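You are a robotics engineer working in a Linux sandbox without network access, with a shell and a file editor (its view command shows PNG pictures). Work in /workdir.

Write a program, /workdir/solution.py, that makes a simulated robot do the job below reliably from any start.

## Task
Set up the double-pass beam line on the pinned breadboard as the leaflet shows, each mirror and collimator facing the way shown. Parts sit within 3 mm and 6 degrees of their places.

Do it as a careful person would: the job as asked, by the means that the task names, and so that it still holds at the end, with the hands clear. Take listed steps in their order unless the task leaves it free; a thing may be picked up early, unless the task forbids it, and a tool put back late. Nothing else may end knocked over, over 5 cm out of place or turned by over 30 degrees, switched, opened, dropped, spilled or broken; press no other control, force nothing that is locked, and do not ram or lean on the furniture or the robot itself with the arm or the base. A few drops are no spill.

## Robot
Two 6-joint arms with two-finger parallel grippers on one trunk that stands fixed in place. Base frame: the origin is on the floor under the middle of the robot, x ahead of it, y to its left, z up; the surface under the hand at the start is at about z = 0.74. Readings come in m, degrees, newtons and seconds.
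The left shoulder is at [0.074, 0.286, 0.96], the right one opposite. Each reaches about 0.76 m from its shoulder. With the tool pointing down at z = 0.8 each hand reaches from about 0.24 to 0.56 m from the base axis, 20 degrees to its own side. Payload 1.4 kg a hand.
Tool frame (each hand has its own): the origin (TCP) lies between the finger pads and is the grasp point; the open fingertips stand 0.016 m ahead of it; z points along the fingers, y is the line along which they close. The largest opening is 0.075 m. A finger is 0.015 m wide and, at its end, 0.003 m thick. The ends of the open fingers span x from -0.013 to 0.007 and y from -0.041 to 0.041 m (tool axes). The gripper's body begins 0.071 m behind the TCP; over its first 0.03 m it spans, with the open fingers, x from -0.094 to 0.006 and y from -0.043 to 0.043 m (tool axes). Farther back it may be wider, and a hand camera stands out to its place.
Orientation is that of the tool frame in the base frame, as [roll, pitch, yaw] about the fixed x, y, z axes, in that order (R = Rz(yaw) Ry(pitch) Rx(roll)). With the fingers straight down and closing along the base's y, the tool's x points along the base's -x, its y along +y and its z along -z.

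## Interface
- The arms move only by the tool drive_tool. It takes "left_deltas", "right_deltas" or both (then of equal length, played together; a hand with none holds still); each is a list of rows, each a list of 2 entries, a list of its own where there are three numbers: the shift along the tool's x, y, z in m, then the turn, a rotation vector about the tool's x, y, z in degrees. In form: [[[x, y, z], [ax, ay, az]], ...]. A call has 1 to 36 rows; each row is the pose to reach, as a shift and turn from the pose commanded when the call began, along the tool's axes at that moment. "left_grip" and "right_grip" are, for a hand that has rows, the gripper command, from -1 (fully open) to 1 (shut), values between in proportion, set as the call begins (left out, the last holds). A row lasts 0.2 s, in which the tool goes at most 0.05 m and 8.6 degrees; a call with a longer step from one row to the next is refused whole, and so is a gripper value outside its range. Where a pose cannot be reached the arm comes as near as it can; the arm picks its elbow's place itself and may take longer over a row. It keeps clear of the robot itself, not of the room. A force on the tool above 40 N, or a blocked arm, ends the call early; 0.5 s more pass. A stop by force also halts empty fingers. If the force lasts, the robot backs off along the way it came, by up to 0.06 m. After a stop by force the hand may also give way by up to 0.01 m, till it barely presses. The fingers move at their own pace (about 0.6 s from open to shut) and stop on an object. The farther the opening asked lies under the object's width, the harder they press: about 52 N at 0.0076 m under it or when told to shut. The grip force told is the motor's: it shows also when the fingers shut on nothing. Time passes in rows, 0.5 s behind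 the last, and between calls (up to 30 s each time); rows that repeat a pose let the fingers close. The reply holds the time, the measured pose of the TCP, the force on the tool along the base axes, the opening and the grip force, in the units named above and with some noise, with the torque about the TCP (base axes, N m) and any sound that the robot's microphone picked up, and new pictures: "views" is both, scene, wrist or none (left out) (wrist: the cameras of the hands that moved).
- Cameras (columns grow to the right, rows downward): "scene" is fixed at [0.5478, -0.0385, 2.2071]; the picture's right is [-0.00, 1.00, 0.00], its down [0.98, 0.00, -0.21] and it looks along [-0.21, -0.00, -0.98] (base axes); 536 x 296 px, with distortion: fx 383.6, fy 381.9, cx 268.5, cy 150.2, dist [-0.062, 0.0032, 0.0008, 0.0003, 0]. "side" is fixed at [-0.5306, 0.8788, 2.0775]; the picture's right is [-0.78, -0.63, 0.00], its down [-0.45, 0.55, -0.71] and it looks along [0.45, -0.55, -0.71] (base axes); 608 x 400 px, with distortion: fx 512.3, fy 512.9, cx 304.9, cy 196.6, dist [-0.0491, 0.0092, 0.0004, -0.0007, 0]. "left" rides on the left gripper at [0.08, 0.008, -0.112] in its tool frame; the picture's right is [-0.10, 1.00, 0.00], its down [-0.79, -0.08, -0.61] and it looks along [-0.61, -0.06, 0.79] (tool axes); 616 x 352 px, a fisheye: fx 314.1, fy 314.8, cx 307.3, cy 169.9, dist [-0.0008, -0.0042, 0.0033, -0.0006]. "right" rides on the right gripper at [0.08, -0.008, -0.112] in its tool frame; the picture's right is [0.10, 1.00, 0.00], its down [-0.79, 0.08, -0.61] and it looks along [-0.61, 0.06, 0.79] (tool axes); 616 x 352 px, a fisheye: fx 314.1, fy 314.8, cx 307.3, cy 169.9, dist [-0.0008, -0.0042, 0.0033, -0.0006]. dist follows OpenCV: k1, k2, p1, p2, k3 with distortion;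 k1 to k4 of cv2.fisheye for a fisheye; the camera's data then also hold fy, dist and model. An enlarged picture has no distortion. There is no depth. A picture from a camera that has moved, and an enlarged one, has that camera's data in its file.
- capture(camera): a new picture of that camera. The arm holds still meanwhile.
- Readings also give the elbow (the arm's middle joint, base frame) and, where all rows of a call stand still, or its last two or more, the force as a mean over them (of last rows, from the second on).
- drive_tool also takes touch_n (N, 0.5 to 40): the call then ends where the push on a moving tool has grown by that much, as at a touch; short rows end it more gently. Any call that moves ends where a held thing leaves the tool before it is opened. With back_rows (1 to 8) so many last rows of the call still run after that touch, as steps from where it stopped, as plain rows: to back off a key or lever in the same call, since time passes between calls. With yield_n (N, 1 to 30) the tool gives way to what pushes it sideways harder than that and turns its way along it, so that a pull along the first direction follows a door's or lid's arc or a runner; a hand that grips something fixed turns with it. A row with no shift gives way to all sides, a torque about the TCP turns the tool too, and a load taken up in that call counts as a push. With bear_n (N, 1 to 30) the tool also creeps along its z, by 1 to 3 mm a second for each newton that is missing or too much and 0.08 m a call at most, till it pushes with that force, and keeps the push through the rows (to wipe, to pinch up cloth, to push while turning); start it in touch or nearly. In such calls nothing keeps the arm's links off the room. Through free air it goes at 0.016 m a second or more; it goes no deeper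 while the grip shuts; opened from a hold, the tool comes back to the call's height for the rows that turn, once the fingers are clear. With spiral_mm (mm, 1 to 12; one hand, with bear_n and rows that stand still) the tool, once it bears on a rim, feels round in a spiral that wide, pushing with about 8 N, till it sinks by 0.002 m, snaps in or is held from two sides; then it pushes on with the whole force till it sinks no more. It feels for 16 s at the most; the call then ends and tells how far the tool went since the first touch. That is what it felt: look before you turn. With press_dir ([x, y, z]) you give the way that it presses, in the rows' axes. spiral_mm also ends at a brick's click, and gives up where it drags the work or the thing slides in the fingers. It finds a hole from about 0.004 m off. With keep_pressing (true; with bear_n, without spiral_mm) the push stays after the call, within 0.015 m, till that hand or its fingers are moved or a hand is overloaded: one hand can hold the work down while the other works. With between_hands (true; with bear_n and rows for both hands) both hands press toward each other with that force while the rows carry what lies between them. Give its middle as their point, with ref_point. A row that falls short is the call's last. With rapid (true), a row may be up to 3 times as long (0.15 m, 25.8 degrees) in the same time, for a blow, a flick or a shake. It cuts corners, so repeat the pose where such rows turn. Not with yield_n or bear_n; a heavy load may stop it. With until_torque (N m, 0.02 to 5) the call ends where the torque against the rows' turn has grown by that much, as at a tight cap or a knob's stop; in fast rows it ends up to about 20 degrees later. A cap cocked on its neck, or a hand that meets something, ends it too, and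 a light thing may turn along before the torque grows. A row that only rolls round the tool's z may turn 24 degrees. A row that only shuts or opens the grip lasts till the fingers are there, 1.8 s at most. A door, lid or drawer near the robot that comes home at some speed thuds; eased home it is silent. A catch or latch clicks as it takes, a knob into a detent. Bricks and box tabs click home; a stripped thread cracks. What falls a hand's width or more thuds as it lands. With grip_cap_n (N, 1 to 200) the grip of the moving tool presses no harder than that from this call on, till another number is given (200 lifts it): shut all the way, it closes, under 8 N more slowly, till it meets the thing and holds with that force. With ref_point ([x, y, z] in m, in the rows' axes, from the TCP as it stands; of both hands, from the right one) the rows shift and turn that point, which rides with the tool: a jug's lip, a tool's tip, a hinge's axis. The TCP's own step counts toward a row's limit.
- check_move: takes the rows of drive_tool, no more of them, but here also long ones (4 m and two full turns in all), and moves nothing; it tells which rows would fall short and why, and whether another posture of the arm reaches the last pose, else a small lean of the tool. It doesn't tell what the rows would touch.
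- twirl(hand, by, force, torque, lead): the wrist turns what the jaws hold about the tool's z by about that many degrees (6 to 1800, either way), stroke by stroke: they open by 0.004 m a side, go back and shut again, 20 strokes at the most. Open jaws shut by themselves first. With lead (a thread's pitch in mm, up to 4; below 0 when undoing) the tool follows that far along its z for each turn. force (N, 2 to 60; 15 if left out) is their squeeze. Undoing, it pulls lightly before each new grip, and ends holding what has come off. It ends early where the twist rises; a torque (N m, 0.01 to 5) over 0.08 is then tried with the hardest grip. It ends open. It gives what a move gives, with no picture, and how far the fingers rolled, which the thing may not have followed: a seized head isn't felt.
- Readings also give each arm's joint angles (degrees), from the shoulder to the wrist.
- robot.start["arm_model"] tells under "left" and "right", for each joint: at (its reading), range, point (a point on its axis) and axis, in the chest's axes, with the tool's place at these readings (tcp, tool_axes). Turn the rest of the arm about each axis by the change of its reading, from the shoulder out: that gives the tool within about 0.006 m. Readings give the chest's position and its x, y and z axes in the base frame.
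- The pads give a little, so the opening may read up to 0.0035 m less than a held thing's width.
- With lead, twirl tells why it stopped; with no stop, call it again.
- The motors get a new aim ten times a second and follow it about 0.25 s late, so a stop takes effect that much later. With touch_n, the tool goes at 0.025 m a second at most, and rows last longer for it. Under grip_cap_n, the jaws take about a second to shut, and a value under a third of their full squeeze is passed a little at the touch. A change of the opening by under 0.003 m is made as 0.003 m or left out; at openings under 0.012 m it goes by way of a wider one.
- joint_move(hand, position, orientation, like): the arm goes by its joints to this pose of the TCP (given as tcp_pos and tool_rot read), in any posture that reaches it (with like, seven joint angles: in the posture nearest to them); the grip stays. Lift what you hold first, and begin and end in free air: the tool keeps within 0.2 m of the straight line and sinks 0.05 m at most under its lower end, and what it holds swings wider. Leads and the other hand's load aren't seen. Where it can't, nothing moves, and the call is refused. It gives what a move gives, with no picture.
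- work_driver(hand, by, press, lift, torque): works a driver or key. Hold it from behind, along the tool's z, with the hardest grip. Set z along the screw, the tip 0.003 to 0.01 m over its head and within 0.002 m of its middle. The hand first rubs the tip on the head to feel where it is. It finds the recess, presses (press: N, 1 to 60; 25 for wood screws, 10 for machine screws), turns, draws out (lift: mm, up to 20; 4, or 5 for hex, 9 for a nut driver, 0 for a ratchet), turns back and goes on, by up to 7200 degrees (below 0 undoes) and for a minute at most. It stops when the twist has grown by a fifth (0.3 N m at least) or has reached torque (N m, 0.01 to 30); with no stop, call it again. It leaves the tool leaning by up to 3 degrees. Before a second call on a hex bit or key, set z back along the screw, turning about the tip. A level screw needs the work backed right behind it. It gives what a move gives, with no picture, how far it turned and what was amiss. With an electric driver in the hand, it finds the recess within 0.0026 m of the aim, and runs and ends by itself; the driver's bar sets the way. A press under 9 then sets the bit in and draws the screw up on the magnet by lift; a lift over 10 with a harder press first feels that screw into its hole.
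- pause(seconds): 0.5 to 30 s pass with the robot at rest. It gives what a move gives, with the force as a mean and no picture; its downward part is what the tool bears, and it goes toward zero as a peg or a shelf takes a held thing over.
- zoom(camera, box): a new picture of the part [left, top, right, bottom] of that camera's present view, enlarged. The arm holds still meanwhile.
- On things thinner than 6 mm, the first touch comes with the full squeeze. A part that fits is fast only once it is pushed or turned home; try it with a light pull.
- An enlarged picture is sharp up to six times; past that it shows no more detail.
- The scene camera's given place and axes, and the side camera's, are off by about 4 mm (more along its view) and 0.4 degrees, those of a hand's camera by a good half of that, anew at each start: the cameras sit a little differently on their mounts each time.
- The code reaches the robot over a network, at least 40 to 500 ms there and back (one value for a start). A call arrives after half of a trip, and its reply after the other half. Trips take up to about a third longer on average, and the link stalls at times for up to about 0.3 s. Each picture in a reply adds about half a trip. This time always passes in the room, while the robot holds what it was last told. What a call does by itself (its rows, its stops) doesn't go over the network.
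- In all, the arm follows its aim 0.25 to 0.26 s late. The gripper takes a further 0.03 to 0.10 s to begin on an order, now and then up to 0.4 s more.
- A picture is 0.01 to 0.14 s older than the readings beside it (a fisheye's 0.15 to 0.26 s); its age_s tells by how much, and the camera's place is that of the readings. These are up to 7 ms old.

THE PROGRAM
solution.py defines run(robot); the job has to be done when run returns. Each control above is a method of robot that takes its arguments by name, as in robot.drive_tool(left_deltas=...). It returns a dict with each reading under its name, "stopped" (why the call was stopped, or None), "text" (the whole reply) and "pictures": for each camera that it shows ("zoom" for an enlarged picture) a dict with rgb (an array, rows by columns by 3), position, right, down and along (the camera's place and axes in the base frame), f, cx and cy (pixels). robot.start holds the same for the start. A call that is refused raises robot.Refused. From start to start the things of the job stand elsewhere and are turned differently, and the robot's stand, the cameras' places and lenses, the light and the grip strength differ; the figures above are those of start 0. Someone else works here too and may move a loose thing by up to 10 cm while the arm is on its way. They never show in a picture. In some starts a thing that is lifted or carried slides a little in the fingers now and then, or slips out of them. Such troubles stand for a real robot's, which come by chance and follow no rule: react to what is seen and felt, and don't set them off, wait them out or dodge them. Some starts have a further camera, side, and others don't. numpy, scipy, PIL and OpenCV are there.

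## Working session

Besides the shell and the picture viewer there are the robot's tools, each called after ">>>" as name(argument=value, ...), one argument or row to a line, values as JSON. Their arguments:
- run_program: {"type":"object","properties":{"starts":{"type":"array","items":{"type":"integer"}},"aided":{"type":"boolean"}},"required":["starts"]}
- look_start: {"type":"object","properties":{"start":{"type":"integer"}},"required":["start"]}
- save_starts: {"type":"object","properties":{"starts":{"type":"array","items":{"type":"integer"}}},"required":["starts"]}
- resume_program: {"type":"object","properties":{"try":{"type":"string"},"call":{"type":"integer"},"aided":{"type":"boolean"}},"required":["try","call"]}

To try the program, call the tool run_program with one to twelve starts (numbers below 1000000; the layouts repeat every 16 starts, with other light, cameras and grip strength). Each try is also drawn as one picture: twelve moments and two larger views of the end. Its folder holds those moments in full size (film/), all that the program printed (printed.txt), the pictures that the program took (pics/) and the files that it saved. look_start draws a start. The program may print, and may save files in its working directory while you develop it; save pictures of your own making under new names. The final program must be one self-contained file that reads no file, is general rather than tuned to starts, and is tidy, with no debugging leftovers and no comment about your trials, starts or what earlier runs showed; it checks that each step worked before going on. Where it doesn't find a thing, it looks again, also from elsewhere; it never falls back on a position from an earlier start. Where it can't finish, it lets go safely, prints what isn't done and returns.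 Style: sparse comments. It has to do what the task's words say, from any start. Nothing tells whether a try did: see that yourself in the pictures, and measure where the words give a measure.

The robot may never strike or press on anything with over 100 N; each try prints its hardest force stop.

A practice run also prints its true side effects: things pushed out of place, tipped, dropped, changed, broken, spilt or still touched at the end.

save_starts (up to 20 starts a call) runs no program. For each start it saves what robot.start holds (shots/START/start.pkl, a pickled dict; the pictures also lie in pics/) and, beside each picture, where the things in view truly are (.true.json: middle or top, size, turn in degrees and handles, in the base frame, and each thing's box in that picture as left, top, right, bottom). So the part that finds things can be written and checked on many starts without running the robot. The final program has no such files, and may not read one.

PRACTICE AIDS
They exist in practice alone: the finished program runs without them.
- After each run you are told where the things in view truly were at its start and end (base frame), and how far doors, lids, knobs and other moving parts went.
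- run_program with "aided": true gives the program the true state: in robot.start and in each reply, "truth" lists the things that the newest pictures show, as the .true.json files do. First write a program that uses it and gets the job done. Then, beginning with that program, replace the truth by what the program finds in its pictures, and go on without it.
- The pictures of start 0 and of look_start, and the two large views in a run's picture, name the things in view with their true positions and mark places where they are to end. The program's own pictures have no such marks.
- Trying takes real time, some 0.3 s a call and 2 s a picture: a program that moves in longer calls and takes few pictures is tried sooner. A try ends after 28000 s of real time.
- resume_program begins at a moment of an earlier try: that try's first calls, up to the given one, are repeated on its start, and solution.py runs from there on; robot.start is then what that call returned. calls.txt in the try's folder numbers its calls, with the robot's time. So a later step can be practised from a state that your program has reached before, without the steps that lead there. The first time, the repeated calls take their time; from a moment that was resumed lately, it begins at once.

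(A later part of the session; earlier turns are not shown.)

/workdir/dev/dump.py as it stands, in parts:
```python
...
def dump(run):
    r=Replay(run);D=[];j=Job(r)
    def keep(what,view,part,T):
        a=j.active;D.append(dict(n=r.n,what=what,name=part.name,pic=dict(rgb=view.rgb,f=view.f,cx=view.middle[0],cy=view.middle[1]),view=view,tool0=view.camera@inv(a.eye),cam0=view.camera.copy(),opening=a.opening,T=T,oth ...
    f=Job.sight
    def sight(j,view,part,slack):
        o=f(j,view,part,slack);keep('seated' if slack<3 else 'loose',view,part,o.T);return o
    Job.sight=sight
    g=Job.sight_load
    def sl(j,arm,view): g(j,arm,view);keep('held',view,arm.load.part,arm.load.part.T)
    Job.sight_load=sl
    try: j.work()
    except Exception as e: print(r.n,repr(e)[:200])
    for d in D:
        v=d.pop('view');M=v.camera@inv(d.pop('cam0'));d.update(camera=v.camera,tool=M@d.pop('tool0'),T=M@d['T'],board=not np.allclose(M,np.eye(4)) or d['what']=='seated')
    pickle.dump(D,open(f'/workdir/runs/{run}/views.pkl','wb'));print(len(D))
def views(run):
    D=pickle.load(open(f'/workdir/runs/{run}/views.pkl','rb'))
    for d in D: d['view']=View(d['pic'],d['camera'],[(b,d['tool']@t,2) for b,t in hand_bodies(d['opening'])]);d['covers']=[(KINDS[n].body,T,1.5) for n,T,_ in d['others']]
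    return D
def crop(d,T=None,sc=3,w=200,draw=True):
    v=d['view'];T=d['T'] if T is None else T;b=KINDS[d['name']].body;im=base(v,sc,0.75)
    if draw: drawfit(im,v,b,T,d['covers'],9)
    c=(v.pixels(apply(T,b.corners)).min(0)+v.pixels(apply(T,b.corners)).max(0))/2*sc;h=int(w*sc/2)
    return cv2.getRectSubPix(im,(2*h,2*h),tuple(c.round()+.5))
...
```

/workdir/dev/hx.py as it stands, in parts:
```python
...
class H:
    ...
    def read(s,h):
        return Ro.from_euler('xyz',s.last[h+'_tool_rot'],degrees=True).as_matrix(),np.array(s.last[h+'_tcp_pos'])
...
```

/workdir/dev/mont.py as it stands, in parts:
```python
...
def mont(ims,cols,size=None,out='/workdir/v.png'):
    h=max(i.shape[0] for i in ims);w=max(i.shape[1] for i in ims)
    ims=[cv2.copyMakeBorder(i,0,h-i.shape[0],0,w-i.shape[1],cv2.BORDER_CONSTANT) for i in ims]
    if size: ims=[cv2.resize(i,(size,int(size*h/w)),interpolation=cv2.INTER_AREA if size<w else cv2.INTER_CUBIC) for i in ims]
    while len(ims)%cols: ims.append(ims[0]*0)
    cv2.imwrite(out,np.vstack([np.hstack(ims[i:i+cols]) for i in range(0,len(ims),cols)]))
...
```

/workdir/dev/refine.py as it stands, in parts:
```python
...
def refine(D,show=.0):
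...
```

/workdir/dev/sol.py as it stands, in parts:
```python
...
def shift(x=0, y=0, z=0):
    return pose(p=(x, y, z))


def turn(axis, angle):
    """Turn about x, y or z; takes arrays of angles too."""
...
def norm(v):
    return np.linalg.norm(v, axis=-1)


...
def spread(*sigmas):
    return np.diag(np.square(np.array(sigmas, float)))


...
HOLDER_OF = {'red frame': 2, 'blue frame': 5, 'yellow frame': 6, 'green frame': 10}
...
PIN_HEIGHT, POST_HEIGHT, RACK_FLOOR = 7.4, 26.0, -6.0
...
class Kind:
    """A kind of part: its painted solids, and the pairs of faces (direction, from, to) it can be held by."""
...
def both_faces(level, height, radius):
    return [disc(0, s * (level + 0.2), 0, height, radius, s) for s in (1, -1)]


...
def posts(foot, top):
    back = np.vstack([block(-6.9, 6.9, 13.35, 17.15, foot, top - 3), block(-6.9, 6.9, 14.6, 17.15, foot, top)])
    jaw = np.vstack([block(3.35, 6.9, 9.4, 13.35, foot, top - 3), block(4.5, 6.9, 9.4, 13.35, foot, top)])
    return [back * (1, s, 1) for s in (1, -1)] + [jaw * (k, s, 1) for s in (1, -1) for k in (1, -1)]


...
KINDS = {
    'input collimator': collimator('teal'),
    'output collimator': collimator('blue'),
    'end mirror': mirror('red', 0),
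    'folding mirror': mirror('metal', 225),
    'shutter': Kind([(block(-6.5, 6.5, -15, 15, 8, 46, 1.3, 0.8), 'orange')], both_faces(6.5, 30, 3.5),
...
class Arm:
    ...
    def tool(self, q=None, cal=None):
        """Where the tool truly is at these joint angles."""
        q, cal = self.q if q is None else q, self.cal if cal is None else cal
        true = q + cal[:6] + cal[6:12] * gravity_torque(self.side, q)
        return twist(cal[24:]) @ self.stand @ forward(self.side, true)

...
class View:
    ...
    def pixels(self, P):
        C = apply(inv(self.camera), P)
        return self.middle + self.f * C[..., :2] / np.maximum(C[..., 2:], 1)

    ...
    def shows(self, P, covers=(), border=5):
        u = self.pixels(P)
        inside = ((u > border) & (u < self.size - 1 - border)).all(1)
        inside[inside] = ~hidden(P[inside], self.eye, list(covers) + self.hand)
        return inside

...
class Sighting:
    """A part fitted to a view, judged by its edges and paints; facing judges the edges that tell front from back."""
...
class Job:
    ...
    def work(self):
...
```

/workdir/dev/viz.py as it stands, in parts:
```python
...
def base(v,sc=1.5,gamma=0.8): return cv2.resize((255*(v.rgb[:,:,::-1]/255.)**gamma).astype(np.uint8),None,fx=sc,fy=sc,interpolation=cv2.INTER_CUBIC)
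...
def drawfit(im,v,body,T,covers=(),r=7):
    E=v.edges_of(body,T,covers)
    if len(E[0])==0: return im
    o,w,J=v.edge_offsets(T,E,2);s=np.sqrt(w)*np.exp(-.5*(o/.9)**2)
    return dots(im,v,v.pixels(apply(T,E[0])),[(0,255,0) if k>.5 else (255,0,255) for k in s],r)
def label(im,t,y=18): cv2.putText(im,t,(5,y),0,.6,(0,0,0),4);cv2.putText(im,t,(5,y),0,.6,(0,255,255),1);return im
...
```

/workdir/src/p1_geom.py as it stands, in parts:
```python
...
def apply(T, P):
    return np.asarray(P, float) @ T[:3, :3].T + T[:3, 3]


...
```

```bash
cd /workdir; for s in 37 44; do echo "#### $s"; awk '/CARRY red fr/{f=1} f' runs/020_start$s/log.txt | cut -c1-150 | head -48; done
```

```text
#### 37
== CARRY red fram>13 r c1.4 tilt40/40 w6 room99/25
[855 1970s]  sight red frame 0.87 [ 1.35 -2.61  0.    0.09  0.2   0.12] z -6.1
[857 1973s]  reach mm [-0.02 -0.13 -0.48] give 0.042
[858 1974s]  sight red frame 0.81 [ 0.62 -0.24 -0.05 -0.01  0.09  0.69] z -6.2
[858 1974s]  home_in True 0 nudges [-0.09  0.06  0.23]
[859 1976s]  reach mm [-1.77  0.5  -0.92] give 0.034
[860 1978s]  home_in True 1 nudges [ 0.02 -0.01 -0.1 ]
[861 1979s]  grip 0 -> 5.0
[864 1990s]  load 0.67 [-0.2, -0.3, 0.1, -0.5, 0.0, -0.3]  free 0.86 [-3.0, -0.1, 3.9, -0.1, 1.1, -0.4]
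[866 1996s]  reach mm [ 0.55  0.47 -0.75] give 0.006
[867 1997s]  load 0.64 [-0.0, -0.4, 0.0, -0.3, 0.0, 0.0]  free 0.82 [-2.2, 0.1, 3.7, -0.4, 3.4, 0.3]
[867 1997s]  board None
[867 1997s]  off goal [-1.96  1.68 31.16  0.44  0.5   0.14] corr [-0.06  0.51 -0.05]
[869 2002s]  home_in True 2 nudges [-0.08  0.07  0.05]
[870 2004s]  load 0.65 [-0.8, -0.5, -1.5, -0.0, 1.1, 0.2] SLID free 0.84 [-2.5, -0.1, 4.1, 0.1, 3.0, 0.4]
[870 2004s]  board None
[870 2004s]  off goal [-0.88  1.85 33.02 -0.53  0.19 -0.43] corr [0.9  0.24 0.01]
[872 2010s]  load 0.62 [-0.3, 0.0, -0.0, -0.0, 0.0, -0.0]  free 0.78 [-1.9, 0.3, 5.3, 0.4, 1.6, -0.3]
[872 2010s]  board None
[872 2010s]  off goal [-7.55 12.57 27.63  1.58  1.29 -0.36] corr [ 1.08 -1.35  0.02]
[872 2010s]  PRESS False
[875 2019s]  reach mm [1.21 1.66 3.32] give 0.016
[876 2020s]  load 0.62 [-0.0, -0.0, -0.0, 0.0, -0.0, -0.0]  free 0.84 [-1.7, 0.4, 5.8, 0.1, 2.2, 0.1]
[876 2020s]  board None
[876 2020s]  off goal [-1.72  1.28 35.03  0.99  0.63  0.13] corr [-0.1  -0.71 -0.09]
[878 2025s]  home_in True 2 nudges [0.32 0.04 0.13]
[879 2026s]  load 0.61 [-0.0, 0.0, 0.0, -0.1, -0.0, -0.0]  free 0.85 [-1.8, 0.4, 6.0, 0.2, 1.8, -0.1]
[879 2026s]  board None
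[879 2026s]  off goal [-2.06  3.09 35.45  1.13  0.71  0.17] corr [ 1.   -0.83  0.01]
[880 2029s]  home_in True 1 nudges [ 0.33 -0.    0.01]
[881 2030s]  load 0.95 [-2.4, 1.0, 7.3, -1.4, 1.2, -1.3] SLID free 0.84 [-2.8, 1.0, 8.2, -1.3, 0.9, -1.4]
[881 2031s]  board None
[881 2031s]  off goal [-2.66  8.67 31.54 -0.18  0.71  2.04] corr [ 1.02 -0.9  -0.05]
[884 2039s]  reach mm [3.49 2.59 5.79] give -0.019
[885 2040s]  load 0.99 [-0.3, -0.1, -0.1, 0.1, 0.0, -0.2]  free 0.99 [-0.5, -0.1, -0.2, 0.1, -0.4, -0.4]
[885 2040s]  board None
[885 2041s]  off goal [-4.64  5.16 38.19  1.36  0.64 -0.01] corr [1.25 0.11 0.02]
[892 2058s]  home_in True 7 nudges [-0.35 -0.15 -0.26]
[893 2060s]  load 0.90 [-0.4, 0.0, -0.1, -0.1, 0.0, 0.1]  free 0.90 [-0.6, 0.1, 0.4, -0.1, -0.1, 0.2]
[893 2060s]  board None
[893 2060s]  off goal [ 1.06 -0.46 28.31  0.43 -0.56 -0.37] corr [ 0.32 -0.25 -0.03]
[896 2068s]  home_in True 3 nudges [-0.27 -0.14 -0.14]
[897 2069s]  load 0.87 [-0.0, 0.0, 0.0, -0.1, 0.0, 0.1]  free 0.88 [-0.2, 0.1, 0.6, -0.1, 0.3, 0.1]
[897 2069s]  board None
[897 2069s]  off goal [-0.59  0.61 28.83  0.61 -0.33 -0.34] corr [0.63 0.62 0.01]
[899 2077s] !! sight_goal: the red frame is not seen in the fingers
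[899 2077s] !! press: the red frame is not seen in the fingers
[899 2077s] !! perform: the red frame is not seen in the fingers
#### 44
== CARRY red fram>13 r c0.4 tilt20/20 w6 room97/31
[509 1068s]  sight red frame 0.94 [-0.12 -0.19 -2.04 -0.38  0.85  0.23] z -8.1
[511 1071s]  reach mm [-2.59  0.03 -3.16] give 0.032
[512 1072s]  sight red frame 0.75 [-1.15  0.16  0.05  0.02  2.25  0.32] z -8.0
[513 1074s]  home_in True 1 nudges [-0.47 -0.03  0.08]
[514 1075s]  reach mm [ 0.62 -1.04  1.57] give 0.032
[516 1079s]  home_in True 2 nudges [0.11 0.02 0.01]
[517 1080s]  grip 0 -> 4.9
[520 1088s]  load 0.75 [-0.1, -0.4, 0.0, -0.0, 0.0, -0.0]  free 1.00 [-2.3, 0.5, 1.7, -1.0, -0.4, -2.4]
[522 1093s]  reach mm [-1.39  0.32 -3.05] give 0.052
[523 1097s]  load 0.67 [-4.1, -0.1, 7.2, 0.7, 1.6, 0.8] SLID free 0.64 [-3.2, -0.2, 5.3, 0.7, 2.4, 0.7]
[523 1098s]  board None
[523 1098s]  off goal [-2.26  6.94 23.53 -1.45  0.06 -1.03] corr [ 0.6   0.37 -0.01]
[526 1105s]  reach mm [ 1.09  1.55 -0.21] give 0.044
[527 1106s]  load 0.66 [5.2, -0.4, -7.7, 0.2, 11.4, -1.5] SLID free 0.67 [5.6, -0.4, -8.3, 0.2, 12.1, -1.7]
[527 1107s]  board None
[527 1107s]  off goal [ -1.84  -4.72  36.94 -10.66  -0.2    1.23] corr [ 0.92 -0.1   0.01]
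[530 1113s]  reach mm [1.41 2.46 3.6 ] give 0.042
[531 1114s]  load 0.64 [-3.2, 0.9, -2.7, -1.6, 1.8, -1.8] SLID free 0.65 [-3.9, 0.9, -1.6, -1.5, 1.0, -2.0]
[531 1114s]  board None
[531 1114s]  off goal [-4.17  4.74 39.63 -0.45  1.18  2.56] corr [ 1.59 -0.5   0.  ]
[534 1121s]  reach mm [-1.52 -0.73  0.54] give 0.039
[535 1122s]  load 0.64 [-0.1, 0.1, 0.0, -0.0, 0.0, 0.0]  free 0.61 [-0.9, 0.1, 0.6, 0.0, 0.2, 0.1]
[535 1122s]  board None
[535 1122s]  off goal [-1.43 -0.6  32.56  0.07  0.27  0.15] corr [ 0.96  0.25 -0.01]
[537 1127s]  home_in True 2 nudges [ 0.21 -0.11  0.11]
[538 1128s]  load 0.67 [0.0, 0.0, 0.1, -0.1, 0.0, 0.0]  free 0.67 [-0.5, 0.1, 1.3, -0.0, -0.2, 0.1]
[538 1128s]  board None
[538 1128s]  off goal [-1.55  2.03 33.59  0.64  0.24 -0.02] corr [ 1.71 -0.01  0.  ]
[540 1134s]  load 0.60 [-0.4, 0.1, -0.2, 0.1, 0.0, 0.1]  free 0.59 [-0.2, 0.1, -0.4, 0.2, 0.5, 0.2]
[540 1134s]  board None
[540 1134s]  off goal [-0.81  2.42 21.78  0.83 -0.98  0.74] corr [ 1.44 -0.04  0.05]
[540 1134s]  PRESS False
[543 1142s]  reach mm [-0.01  0.35  1.38] give 0.038
[544 1143s]  load 0.60 [-0.0, 0.1, 0.0, -0.0, 0.0, 0.1]  free 0.58 [-0.3, 0.1, 0.3, -0.1, 0.5, 0.3]
[544 1143s]  board None
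[544 1143s]  off goal [-1.86  0.87 33.09  0.58  0.32  0.36] corr [1.25 0.1  0.03]
[545 1146s]  home_in True 1 nudges [ 0.16 -0.06 -0.1 ]
[546 1147s]  load 0.64 [-0.1, 0.1, 0.0, -0.1, 0.0, 0.0]  free 0.64 [-0.7, 0.1, 1.0, -0.1, -0.0, 0.2]
[546 1147s]  board None
[546 1147s]  off goal [-1.11  1.47 33.45  0.76  0.26  0.28] corr [ 0.84 -0.04 -0.  ]
[548 1153s]  load 0.61 [-0.2, 0.1, -0.1, 0.1, 0.0, 0.0]  free 0.61 [-0.3, 0.1, 0.2, 0.1, -0.0, 0.1]
[548 1153s]  board None
[548 1153s]  off goal [-0.82  0.7  21.63  0.68 -0.5   0.89] corr [ 0.26  0.09 -0.01]
[548 1153s]  PRESS False
[551 1161s]  reach mm [ 0.66 -0.47 -0.15] give 0.037
[552 1162s]  load 0.65 [-0.1, 0.0, 0.0, -0.1, 0.0, 0.0]  free 0.65 [-0.8, 0.1, 1.4, 0.0, -0.2, 0.1]
[552 1162s]  board None
```

View /workdir/runs/020_start37/film.png

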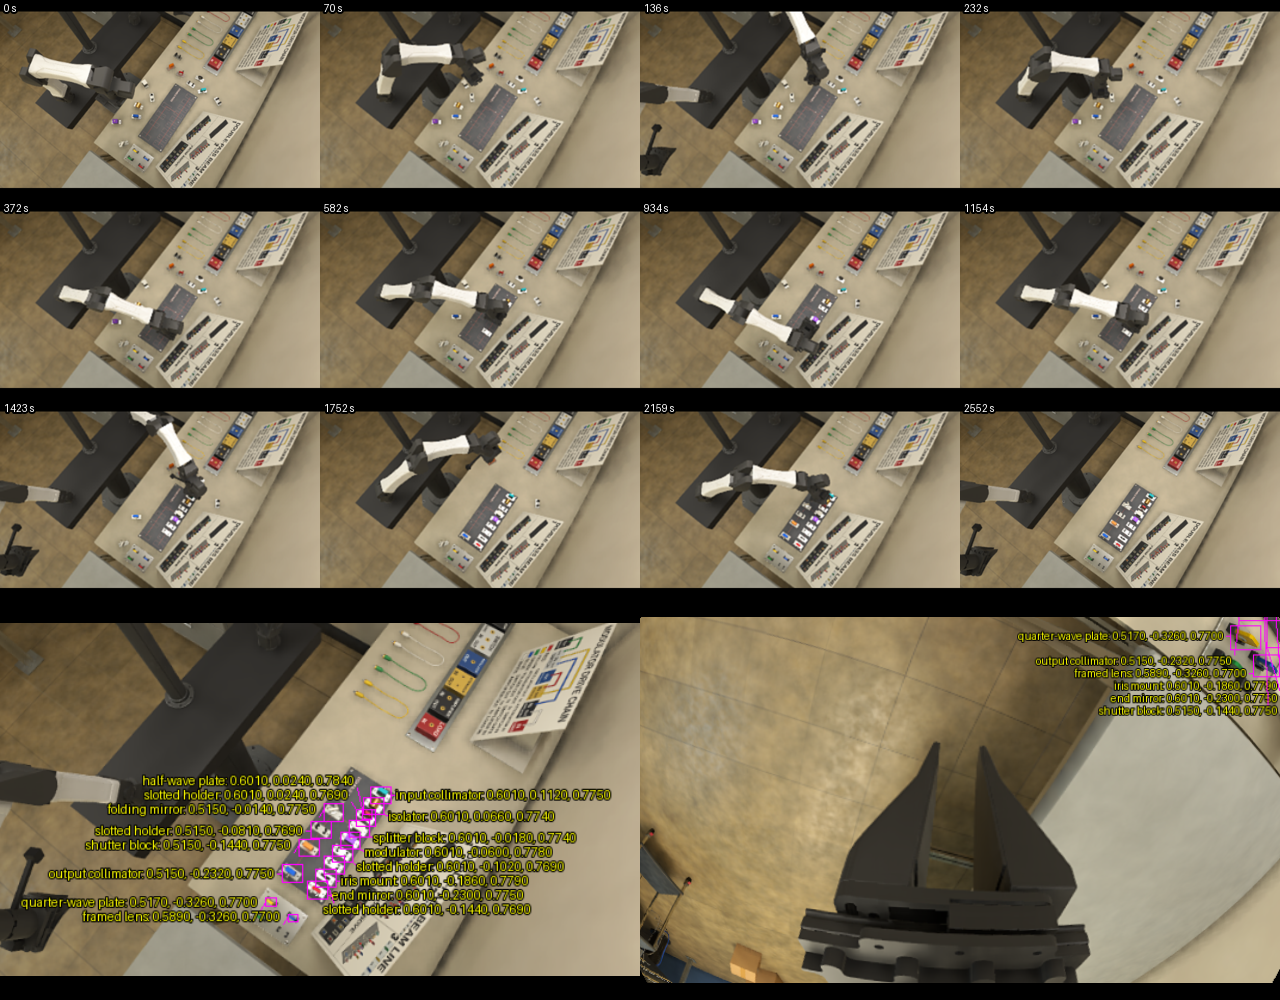

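```bash
cd /workdir/dev; export OMP_NUM_THREADS=1 OPENBLAS_NUM_THREADS=1; ls ../runs/020_start37/pics | wc -l; ls ../runs/020_start37/pics | tail -3; du -sh ../runs; df -h /workdir | tail -1; (time python3 dump.py 020_start37) 2>&1 | tail -5 & (python3 dump.py 020_start44 2>&1 | tail -2); wait
```

```text
678
995_zoom.png
997_zoom.json
997_zoom.png
5.4G	../runs
/dev/vda        252G  6.9G   75G   9% /
841 Trouble('the right arm cannot get clear')
211
254

real	2m9.320s
user	2m5.716s
sys	0m1.688s
```

```bash
cd /workdir/dev; export OMP_NUM_THREADS=1; cat > t21.py <<'EOF'
from dump import *
ims=[]
for run,ns in (('020_start37',(855,858,864,867,881,897)),('020_start44',(509,512,520,523,538,540))):
    D=views(run)
    for n in ns:
        d=[d for d in D if d['n']==n][0];ims.append(label(crop(d,sc=1.5,w=280),f"{run[-2:]} {n} {d['what']}"))
mont(ims,4,400)
EOF
python3 t21.py
```

```text
(no output)
```

View /workdir/v.png

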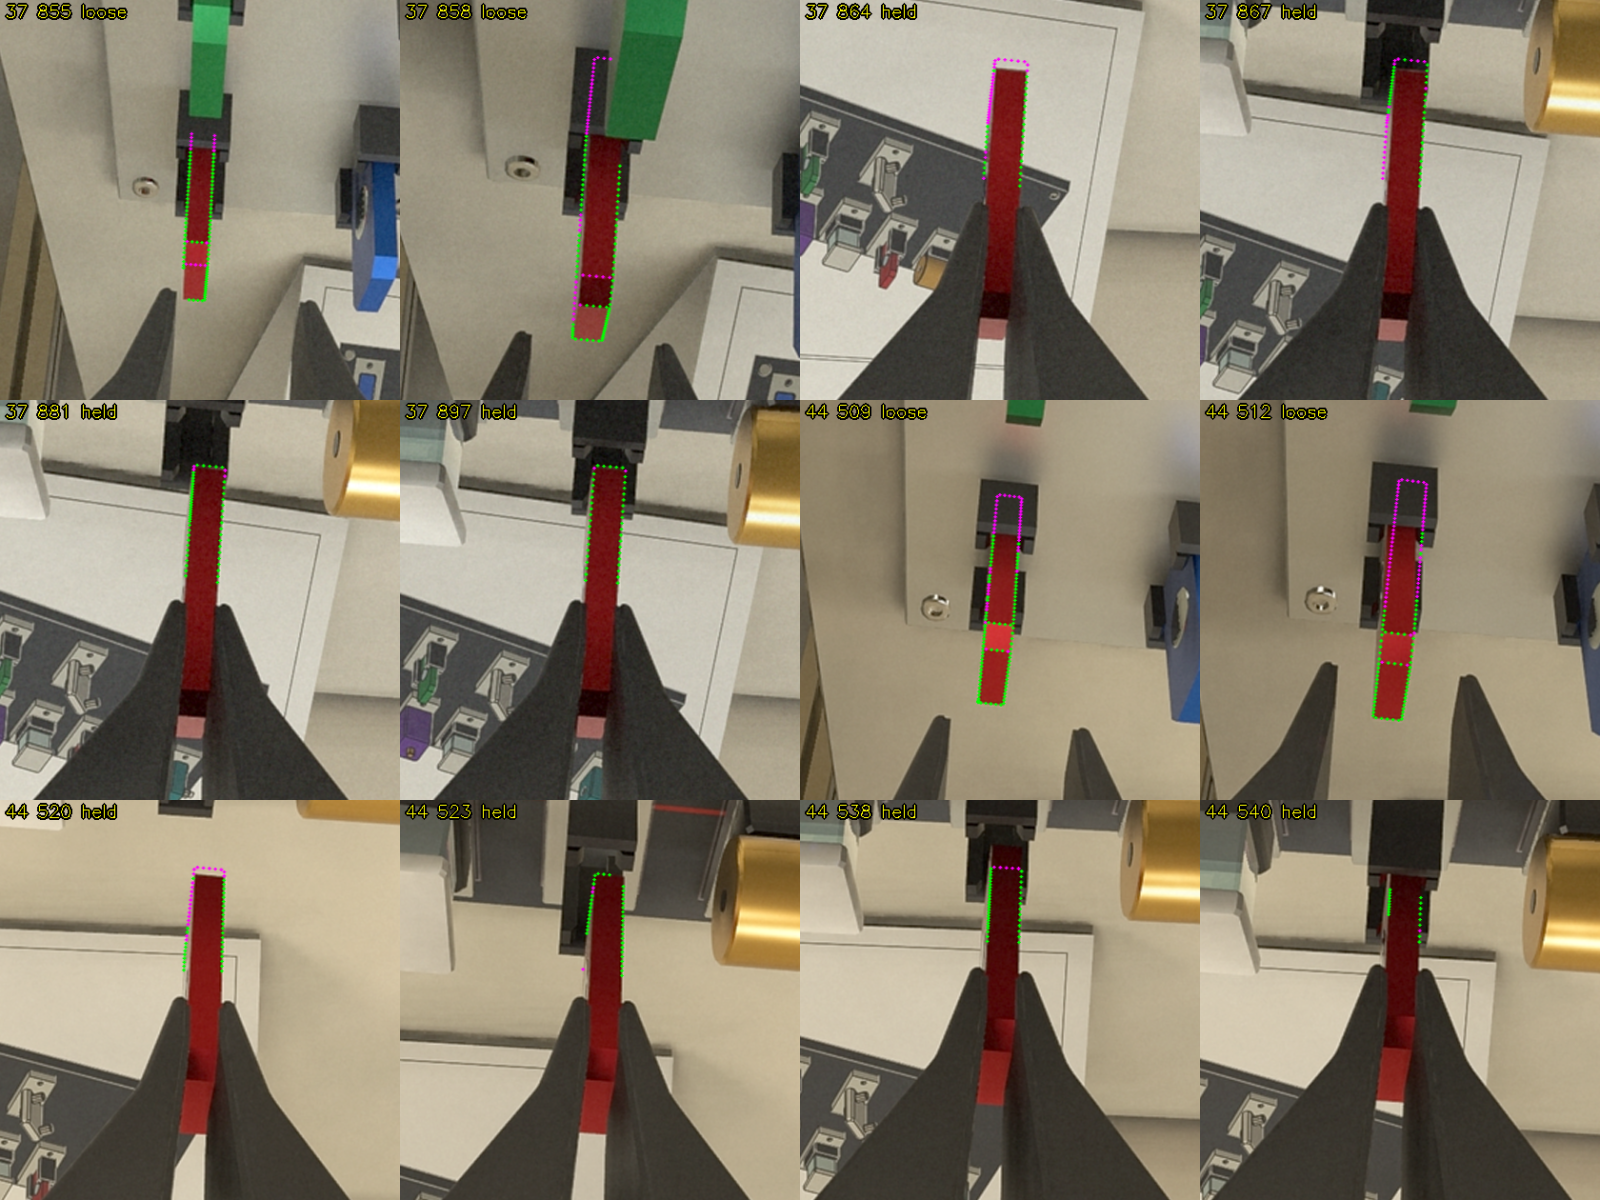

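```bash
cd /workdir/dev; export OMP_NUM_THREADS=1; cat > t21.py <<'EOF'
from dump import *
ims=[]
D=views('020_start37')
def zoomat(d,P,sc=7,w=70,T=None):
    v=d['view'];im=base(v,sc,0.55);T=d['T']
    c=v.pixels(apply(T,P))*sc;h=int(w*sc/2);return cv2.getRectSubPix(im,(2*h,2*h),tuple(c.round()+.5))
g=lambda n:[d for d in D if d['n']==n][0]
d=g(864);s=np.sign(apply(inv(d['T']),d['view'].eye)[1]);ims+=[zoomat(d,(0,13*s,2)),zoomat(d,(0,9*s,46))]
d=g(858);v=d['view'];T=[T for n,T,_ in d['others'] if n=='blue frame'][0];im=base(v,2.5,0.6);drawfit(im,v,KINDS['blue frame'].body,T,[],7);c=v.pixels(apply(T,(0,0,24)))*2.5;ims.append(cv2.getRectSubPix(im,(490,490),tuple(c.round()+.5)))
print([(d['n'],d['what'],d['name']) for d in D][-30:])
mont(ims,3,490)
EOF
python3 t21.py; ls ../runs/020_start40/film; grep -n "size" ../shots/0/pics/000_scene.true.json | head -2 | cut -c1-200; python3 -c "
import json
for t in json.load(open('../shots/0/pics/000_scene.true.json'))[-3:]: print(t)" 2>&1 | cut -c1-400
```

```text
[(1006, 'held', 'red frame'), (1008, 'held', 'red frame'), (1012, 'held', 'red frame'), (1014, 'held', 'red frame'), (1016, 'held', 'red frame'), (1020, 'held', 'red frame'), (1022, 'held', 'red frame'), (1027, 'held', 'red frame'), (1030, 'held', 'red frame'), (1031, 'held', 'red frame'), (1033, 'held', 'red frame'), (1037, 'held', 'red frame'), (1041, 'held', 'red frame'), (1043, 'held', 'red frame'), (1047, 'held', 'red frame'), (1049, 'held', 'red frame'), (1051, 'held', 'red frame'), (1055, 'held', 'red frame'), (1060, 'held', 'red frame'), (1063, 'held', 'red frame'), (1065, 'held', 'red frame'), (1069, 'held', 'red frame'), (1072, 'held', 'red frame'), (1074, 'held', 'red frame'), (1078, 'held', 'red frame'), (1084, 'held', 'red frame'), (1089, 'held', 'red frame'),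 (1092, 'held', 'red frame'), (1093, 'held', 'red frame'), (1096, 'held', 'red frame')]
00_0s.png
01_68s.png
02_119s.png
03_214s.png
04_308s.png
05_484s.png
06_676s.png
07_980s.png
08_1149s.png
09_1417s.png
10_1656s.png
11_1983s.png
1:{"time_s": 0.0, "things": [{"name": "input collimator", "centre": [0.378, 0.308, 0.763], "size": [0.032, 0.054, 0.046], "yaw": 151.0, "tilt": 0, "foot_top_z": [0.74, 0.786], "box": [352, 179, 367, 1
Traceback (most recent call last):
  File "<string>", line 3, in <module>
    for t in json.load(open('../shots/0/pics/000_scene.true.json'))[-3:]: print(t)
             ~~~~~~~~~~~~~~~~~~~~~~~~~~~~~~~~~~~~~~~~~~~~~~~~~~~~~~^^^^^
KeyError: slice(-3, None, None)
```

View /workdir/v.png

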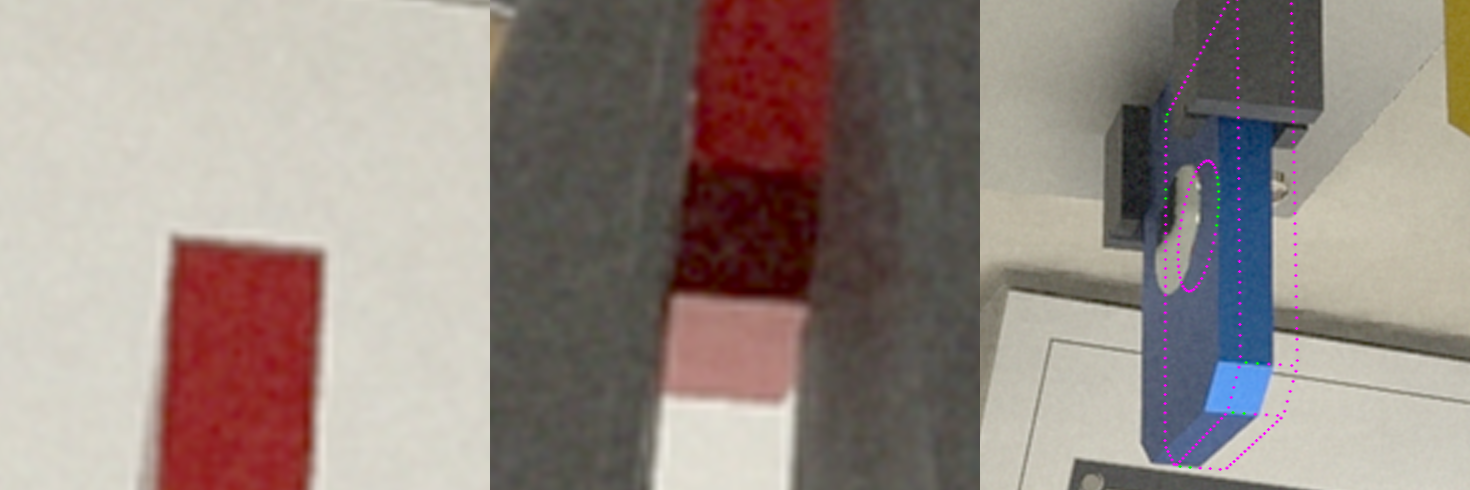

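```bash
cd /workdir/dev; cat refine.py; python3 -c "
import json
for t in json.load(open('../shots/0/pics/000_scene.true.json'))['things'][-3:]: print(t)" 2>&1 | cut -c1-400; grep -c . ../runs/020_start40/log.txt;  awk '/CARRY red fr/{f=1} f' ../runs/020_start40/log.txt | cut -c1-150 | head -12;  awk '/CARRY red fr/{f=1} f' ../runs/020_start35/log.txt | cut -c1-150 | head -12
```

```text
from dump import *
from collections import defaultdict
def keys(name,P,L,R):
    """for each edge sample: list of (key, displacement per mm)"""
    b=KINDS[name].body;out=[]
    H=np.array([np.abs((P@p[:,:3].T+p[:,3]).max(1)) for p in b.planes]);
    for p,l,r,hs in zip(P,L,R,H.T):
        if np.allclose(l,r):
            pts,n=min(b.discs,key=lambda d:norm(d[0]-p).min());c=pts.mean(0);own='base' if abs(c[2]-8)<.2 and name not in HOLDER_OF else name
            out.append([((own,'disc r',round(float(norm(pts[0]-c)),1)),unit(p-c))]+([((own,'hole y',21.5),np.array([0,np.sign(c[1]),0]))] if own=='base' else [((own,'disc z',round(c[2],1)),np.array([0,0,1.]))]));continue
        cand=[k for k in np.flatnonzero(hs<.01) if (b.planes[k][:,:3]@l).max()>.9999 and (b.planes[k][:,:3]@r).max()>.9999];k=cand[0]
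        own='base' if k==len(b.planes)-1 and name not in HOLDER_OF else name;pts=b.hulls[k].points
        D=np.linalg.pinv(np.array([l,r]),rcond=.3).T;o=[]
        U=np.eye(3) if name!='folding mirror' or own=='base' else turn('z',225)[:3,:3].T
        for n,d in zip((l,r),D):
            m=U@n;ax=np.abs(m).argmax();pl=b.planes[k];lv=float((U@p)[ax])
            nax=[a for a in range(3) if (np.abs(pl[:,:3]@U[a])<.01).sum()>=8 and len(pl)<=(np.abs(pl[:,:3]@U[a])<.01).sum()+2 and len(np.unique(np.round(np.abs(pl[np.abs(pl[:,:3]@U[a])<.01,3]+pl[np.abs(pl[:,:3]@U[a])<.01,:3]@pts.mean(0)),2)))==1]
            if nax and abs(m[nax[0]])<.01:
                o.append(((own,'rod r',round(float(n@(p-pts.mean(0))),1)),d));o.append(((own,'rod z',round(float(pts[:,2].mean()),1)),d*m[2]))
            elif abs(m[ax])>.999: o.append(((own,'xyz'[ax]+('' if ax<2 and (ax or KINDS[name].twofold or own=='base') else '+-'[int(m[ax]<0)]),round(abs(lv) if ax==1 or (ax==0 and(KINDS[name].twofold or own=='base')) else lv,2)),d*(np.sign(m[ax]*lv) if ax==1 or (ax==0 and(KINDS[name].twofold or own=='base')) else np.sign(m[ax]))))
            else: o.append(((own,'bevel'+''.join(c for c,v in zip('xyz',m) if abs(v)>.1),round(float(np.ptp(pts[:,2])))),d))
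        out.append(o)
    return out
def refine(D,show=.0):
    idx={};blocks=[];Z=defaultdict(list)
    for d in D:
        v,name=d['view'],d['name'];b=KINDS[name].body;T=d['T']
        s=Sighting(v,name,T,spread(3,3,3,2,2,2),1.5,d['covers'] if d['what']!='held' else ());T=s.T
        if s.score<.55: continue
        if d['what']=='seated':
            g=min([S_@turn('z',a) for n,S_ in STATIONS if n==name for a in(0,180)],key=lambda g:norm(untwist(inv(g)@T)));P0=spread(.4,.4,.3,.2,.2,.6)
        elif d['what']=='loose':
            z=RACK_FLOOR if name in HOLDER_OF else TABLE;g=shift(*T[:2,3],z)@turn('z',heading(T));P0=spread(30,30,1,.3,.3,9)
        else: g=T;P0=spread(9,9,9,9,9,9)
        if norm(untwist(inv(g)@T))>8: continue
        if d['what']!='held': Z[name].append(untwist(inv(g)@T))
        P,Dr,L,R,K=b.edges;E=s.fit.edges;o,w,J=v.edge_offsets(T,E,2.5)
        ii=[int(np.flatnonzero((P==p).all(1)&(Dr==dd).all(1))[0]) for p,dd in zip(E[0],E[1])]
        rows=[[(idx.setdefault(k,len(idx)),j[:3]@dv) for k,dv in ks] for ks,j in zip(keys(name,P[ii],L[ii],R[ii]),J)]
        blocks.append((rows,o,w*np.where(E[2]==1,.4,1)*(1 if d['what']!='held' else .3),J,inv(P0),untwist(inv(g)@T)))
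    n=len(idx);th=np.zeros(n);xs=[np.zeros(6) for _ in blocks];As=[]
    for rows,*_ in blocks:
        A=np.zeros((len(rows),n))
        for i,r in enumerate(rows):
            for k,val in r: A[i,k]+=val
        As.append(A)
    for it in range(8):
        H=np.eye(n)/.5**2;g=np.zeros(n);keep=[]
        for A,(rows,o,w,J,Pi,st),x in zip(As,blocks,xs):
            W=.25*w/(1+((o-J@x-A@th)/(1.2 if it<4 else .7))**2)**2;C=inv(J.T@(J*W[:,None])+Pi);B=J.T@(A*W[:,None]);r=J.T@(W*o)-Pi@st
            H+=A.T@(A*W[:,None])-B.T@C@B;g+=A.T@(W*o)-B.T@C@r;keep.append((C,B,r))
        th=np.linalg.solve(H,g);xs=[C@(r-B@th) for C,B,r in keep]
    sd=np.sqrt(inv(H).diagonal());out=defaultdict(list)
    for k,i in sorted(idx.items()):
        if sd[i]<.3 and abs(th[i])>=show: out[k[0]].append(f'{k[1]} {k[2]}: {th[i]:+.2f}'+('?' if sd[i]>.12 else ''))
    for k,v in out.items(): print(k,'|',', '.join(v))
    for k,v in Z.items(): print(f'  {k} n{len(v)} z {np.mean(v,0)[2]:.1f}~{np.std(v,0)[2]:.1f} tilt {np.sqrt(np.mean(np.square(v),0))[3:5]}',end=';')
if __name__=='__main__': refine([d for r in sys.argv[1:] for d in views(r)])
{'name': 'half-wave plate', 'centre': [0.489, -0.374, 0.77], 'size': [0.006, 0.026, 0.048], 'yaw': -90.0, 'tilt': 0, 'foot_top_z': [0.746, 0.794], 'box': [176, 210, 181, 217]}
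{'name': 'framed lens', 'centre': [0.489, -0.326, 0.77], 'size': [0.006, 0.026, 0.048], 'yaw': -90.0, 'tilt': 0, 'foot_top_z': [0.746, 0.794], 'box': [188, 210, 193, 217]}
{'name': 'quarter-wave plate', 'centre': [0.417, -0.326, 0.77], 'size': [0.006, 0.026, 0.048], 'yaw': -90.0, 'tilt': 0, 'foot_top_z': [0.746, 0.794], 'box': [189, 191, 194, 198]}
871
== CARRY red fram>None r c1.7 tilt25/25 w6 room81/37
[614 1228s]  sight red frame 0.70 [-0.73 -0.56 -0.56 -0.24  1.23 -2.85] z -6.7
[616 1231s]  reach mm [ 0.87 -0.04 -0.77] give 0.036
[617 1232s]  sight red frame 0.61 [ 0.51 -0.6   0.63  0.54 -1.29 -3.21] z -6.0
[618 1234s]  home_in True 1 nudges [-0.1   0.05 -0.18]
[619 1235s]  reach mm [-0.09  0.23 -1.09] give 0.036
[619 1235s]  home_in True 0 nudges [-0.14  0.08  0.08]
[620 1236s]  grip 0 -> 5.3
[623 1245s]  load 0.70 [0.2, -0.7, 0.2, -0.3, -0.0, -0.1]  free 0.89 [-0.4, -0.3, 1.8, -0.9, -1.4, -1.9]
[625 1250s]  reach mm [ 1.18  0.99 -2.22] give 0.009
[626 1251s]  load 0.80 [-0.2, -0.7, 0.0, -0.2, 0.0, -0.1]  free 0.93 [-0.6, -0.5, -2.2, -0.6, 0.6, -1.7]
[626 1251s]  board None
== CARRY red fram>13 r c0.4 tilt15/15 w6 room84/40
[727 1442s]  sight red frame 0.76 [-0.24 -0.12  1.22 -0.21 -0.42  2.55] z -4.8
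[729 1445s]  reach mm [ -6.7    3.89 -12.01] give -0.029
[730 1446s]  sight red frame 0.65 [ 0.07  1.63 -1.3   0.48  0.53 -0.81] z -6.1
[732 1450s]  home_in True 2 nudges [-0.26  0.38  0.22]
[733 1451s]  reach mm [ 4.16 -0.86 -7.03] give -0.017
[734 1453s]  home_in True 1 nudges [-0.11 -0.02  0.1 ]
[735 1454s]  grip 0 -> 5.0
[738 1464s]  load 0.60 [-3.0, 0.6, 3.2, -0.6, -1.0, -0.7] SLID free 0.67 [-3.9, 1.1, 5.0, -1.0, -2.4, -2.7]
[740 1469s]  reach mm [7.16 4.56 0.07] give 0.000
[741 1470s]  load 0.60 [-1.2, 0.1, 3.0, 0.2, 0.3, 0.1] SLID free 0.51 [-2.4, 0.7, 5.5, -0.3, -1.2, -1.6]
[741 1470s]  board None
```

```bash
cd /workdir/dev; export OMP_NUM_THREADS=1 OPENBLAS_NUM_THREADS=1; (python3 dump.py 020_start40 2>&1 | tail -1) & (python3 dump.py 020_start35 2>&1 | tail -1); wait
```

```text
224
218
```

```bash
cd /workdir/dev; export OMP_NUM_THREADS=1; cat > t22.py <<'EOF'
from refine import *
import sol
def fr(c,t=4): 
    outline=[(-13+c,0),(13-c,0),(13,c),(-13,c),(13,48-t),(13-t,48),(t-13,48),(-13,48-t)]
    return np.array([(x,*p) for x in(-3,3) for p in outline],float)
for col in('red','blue','yellow','green'):
    KINDS[col+' racked']=Kind([(fr(3),col)]+[(p,'black') for p in posts(0,16)],both_faces(3,22,7.3),[],base=False);HOLDER_OF[col+' racked']=0
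E=[];ims=[]
for run in('020_start37','020_start44','020_start35','020_start40'):
    for d in views(run):
        v=d['view']
        for n,T,st in d['others']+[(d['name'],d['T'],None)]:
            if 'frame' in n and abs(T[2,3]-RACK_FLOOR)<3 and T[1,3]<-240 and v.shows(apply(T,KINDS[n].body.corners),border=20).all() and norm(T[:3,3]-v.eye)<260:
                cov=[(KINDS[m].body,S_,1.5) for m,S_,_ in d['others'] if S_ is not T]
                T0=shift(*T[:2,3],RACK_FLOOR)@turn('z',-90);k=n.replace('frame','racked')
                s=Sighting(v,k,T0,spread(3,3,1.5,.3,.3,1),4,cov)
                E.append(dict(d,name=k,T=s.T,what='loose',covers=cov,score=s.score,run=run))
print(len(E),np.round([e['score'] for e in E],2))
good=[e for e in E if e['score']>.5]
pickle.dump([{k:v for k,v in e.items() if k not in('view','covers')} for e in good],open('rack.pkl','wb'))
for e in good[::max(len(good)//12,1)][:12]: ims.append(label(crop(e,sc=2,w=220),f"{e['run'][-2:]} {e['n']} {e['score']:.2f}"))
mont(ims,4,400)
for e in good: 
    KINDS['blue racked'].paints=['blue']+['black']*6
for e in good:
    if e['name']!='blue racked': pass
refine(good)
EOF
python3 t22.py
```

```text
15 [0.65 0.74 0.74 0.79 0.78 0.83 0.77 0.81 0.72 0.74 0.76 0.79 0.81 0.78 0.84]
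blue racked | bevelxz 16: +0.05?, bevelyz 16: +0.18?, bevelyz 48: -0.34?, disc r 7.3: -0.06?, disc z 22.0: +0.07?, x 3.0: -0.04, x 3.35: -0.02, x 6.9: +0.02, y 9.4: -0.11?, y 13.0: -0.15?, y 13.35: -0.15?, y 17.15: -0.11, z+ 16.0: -0.03?, z+ 48.0: -0.33?, z- 0.0: +0.14?
red racked | bevelxz 16: +0.05?, bevelyz 16: +0.20?, bevelyz 48: -0.29?, x 3.0: -0.06, x 3.35: -0.20?, x 6.9: -0.01, y 9.4: -0.06?, y 13.0: -0.12?, y 13.35: -0.08?, y 17.15: -0.13?, z+ 16.0: +0.00?, z+ 48.0: -0.29?
yellow racked | bevelyz 16: +0.08?, bevelyz 48: -0.10?, disc r 7.3: +0.23?, x 3.0: +0.05?, x 6.9: +0.11?, y 9.4: +0.13?, y 13.0: -0.10, y 13.35: -0.10?, y 17.15: -0.08?, z+ 48.0: -0.02?
  yellow racked n3 z -0.7~0.4 tilt [0.31 0.4 ];  blue racked n6 z -1.5~0.5 tilt [0.11 0.09];  red racked n6 z -1.1~0.8 tilt [0.12 0.1 ];
```

View /workdir/v.png

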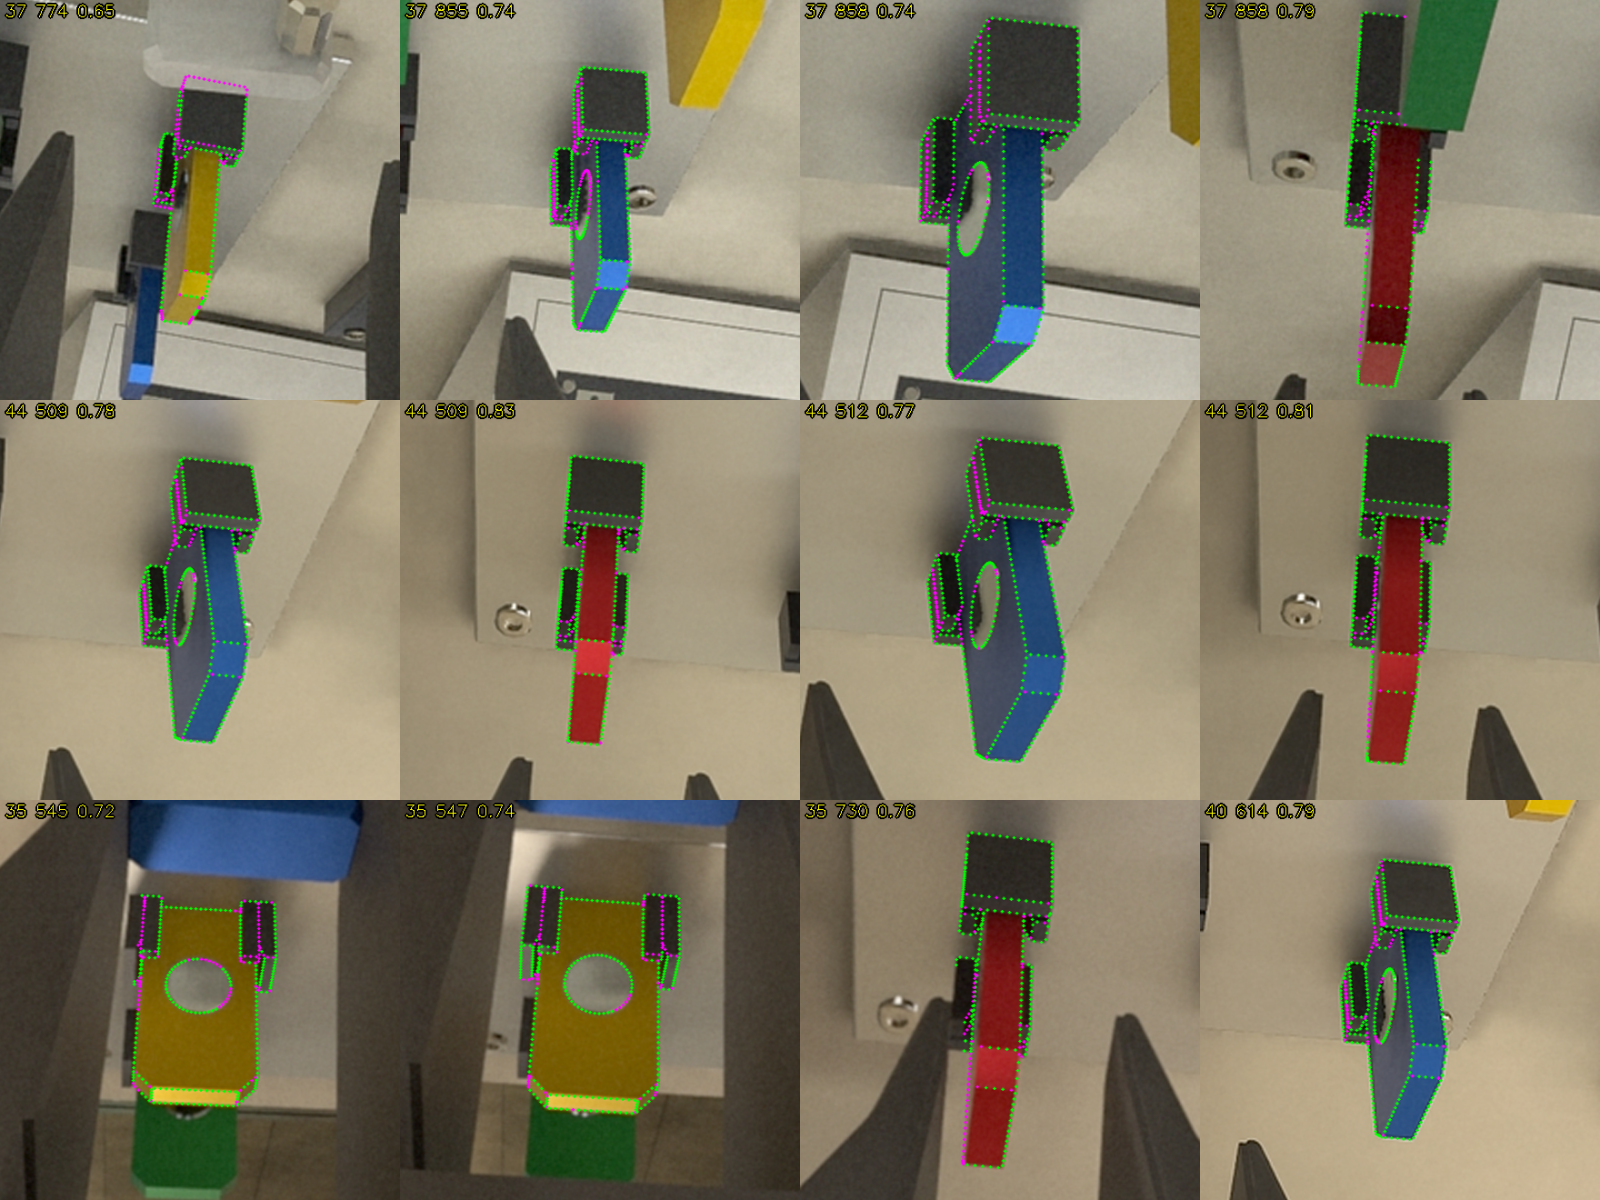

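```bash
cd /workdir/dev; export OMP_NUM_THREADS=1 OPENBLAS_NUM_THREADS=1; python3 - <<'EOF'
s=open('dump.py').read()
s=s.replace("    try: j.work()","""    G=[];gr=Arm.grip
    def grip(a,w): gr(a,w);G.append(dict(n=r.n,w=w,tool=a.tool(),eye=a.eye,cal=a.cal.copy(),lead=a.lead.copy(),arm=a.name,q=a.q))
    Arm.grip=grip
    try: j.work()""").replace("    pickle.dump(D,","    pickle.dump(G,open(f'/workdir/runs/{run}/grips.pkl','wb'));pickle.dump(D,")
open('dump.py','w').write(s)
EOF
(python3 dump.py 020_start37 2>&1 | tail -1;python3 dump.py 020_start40 2>&1 | tail -1) & (python3 dump.py 020_start44 2>&1 | tail -1;python3 dump.py 020_start35 2>&1 | tail -1); wait
```

```text
211
254
218
224
```

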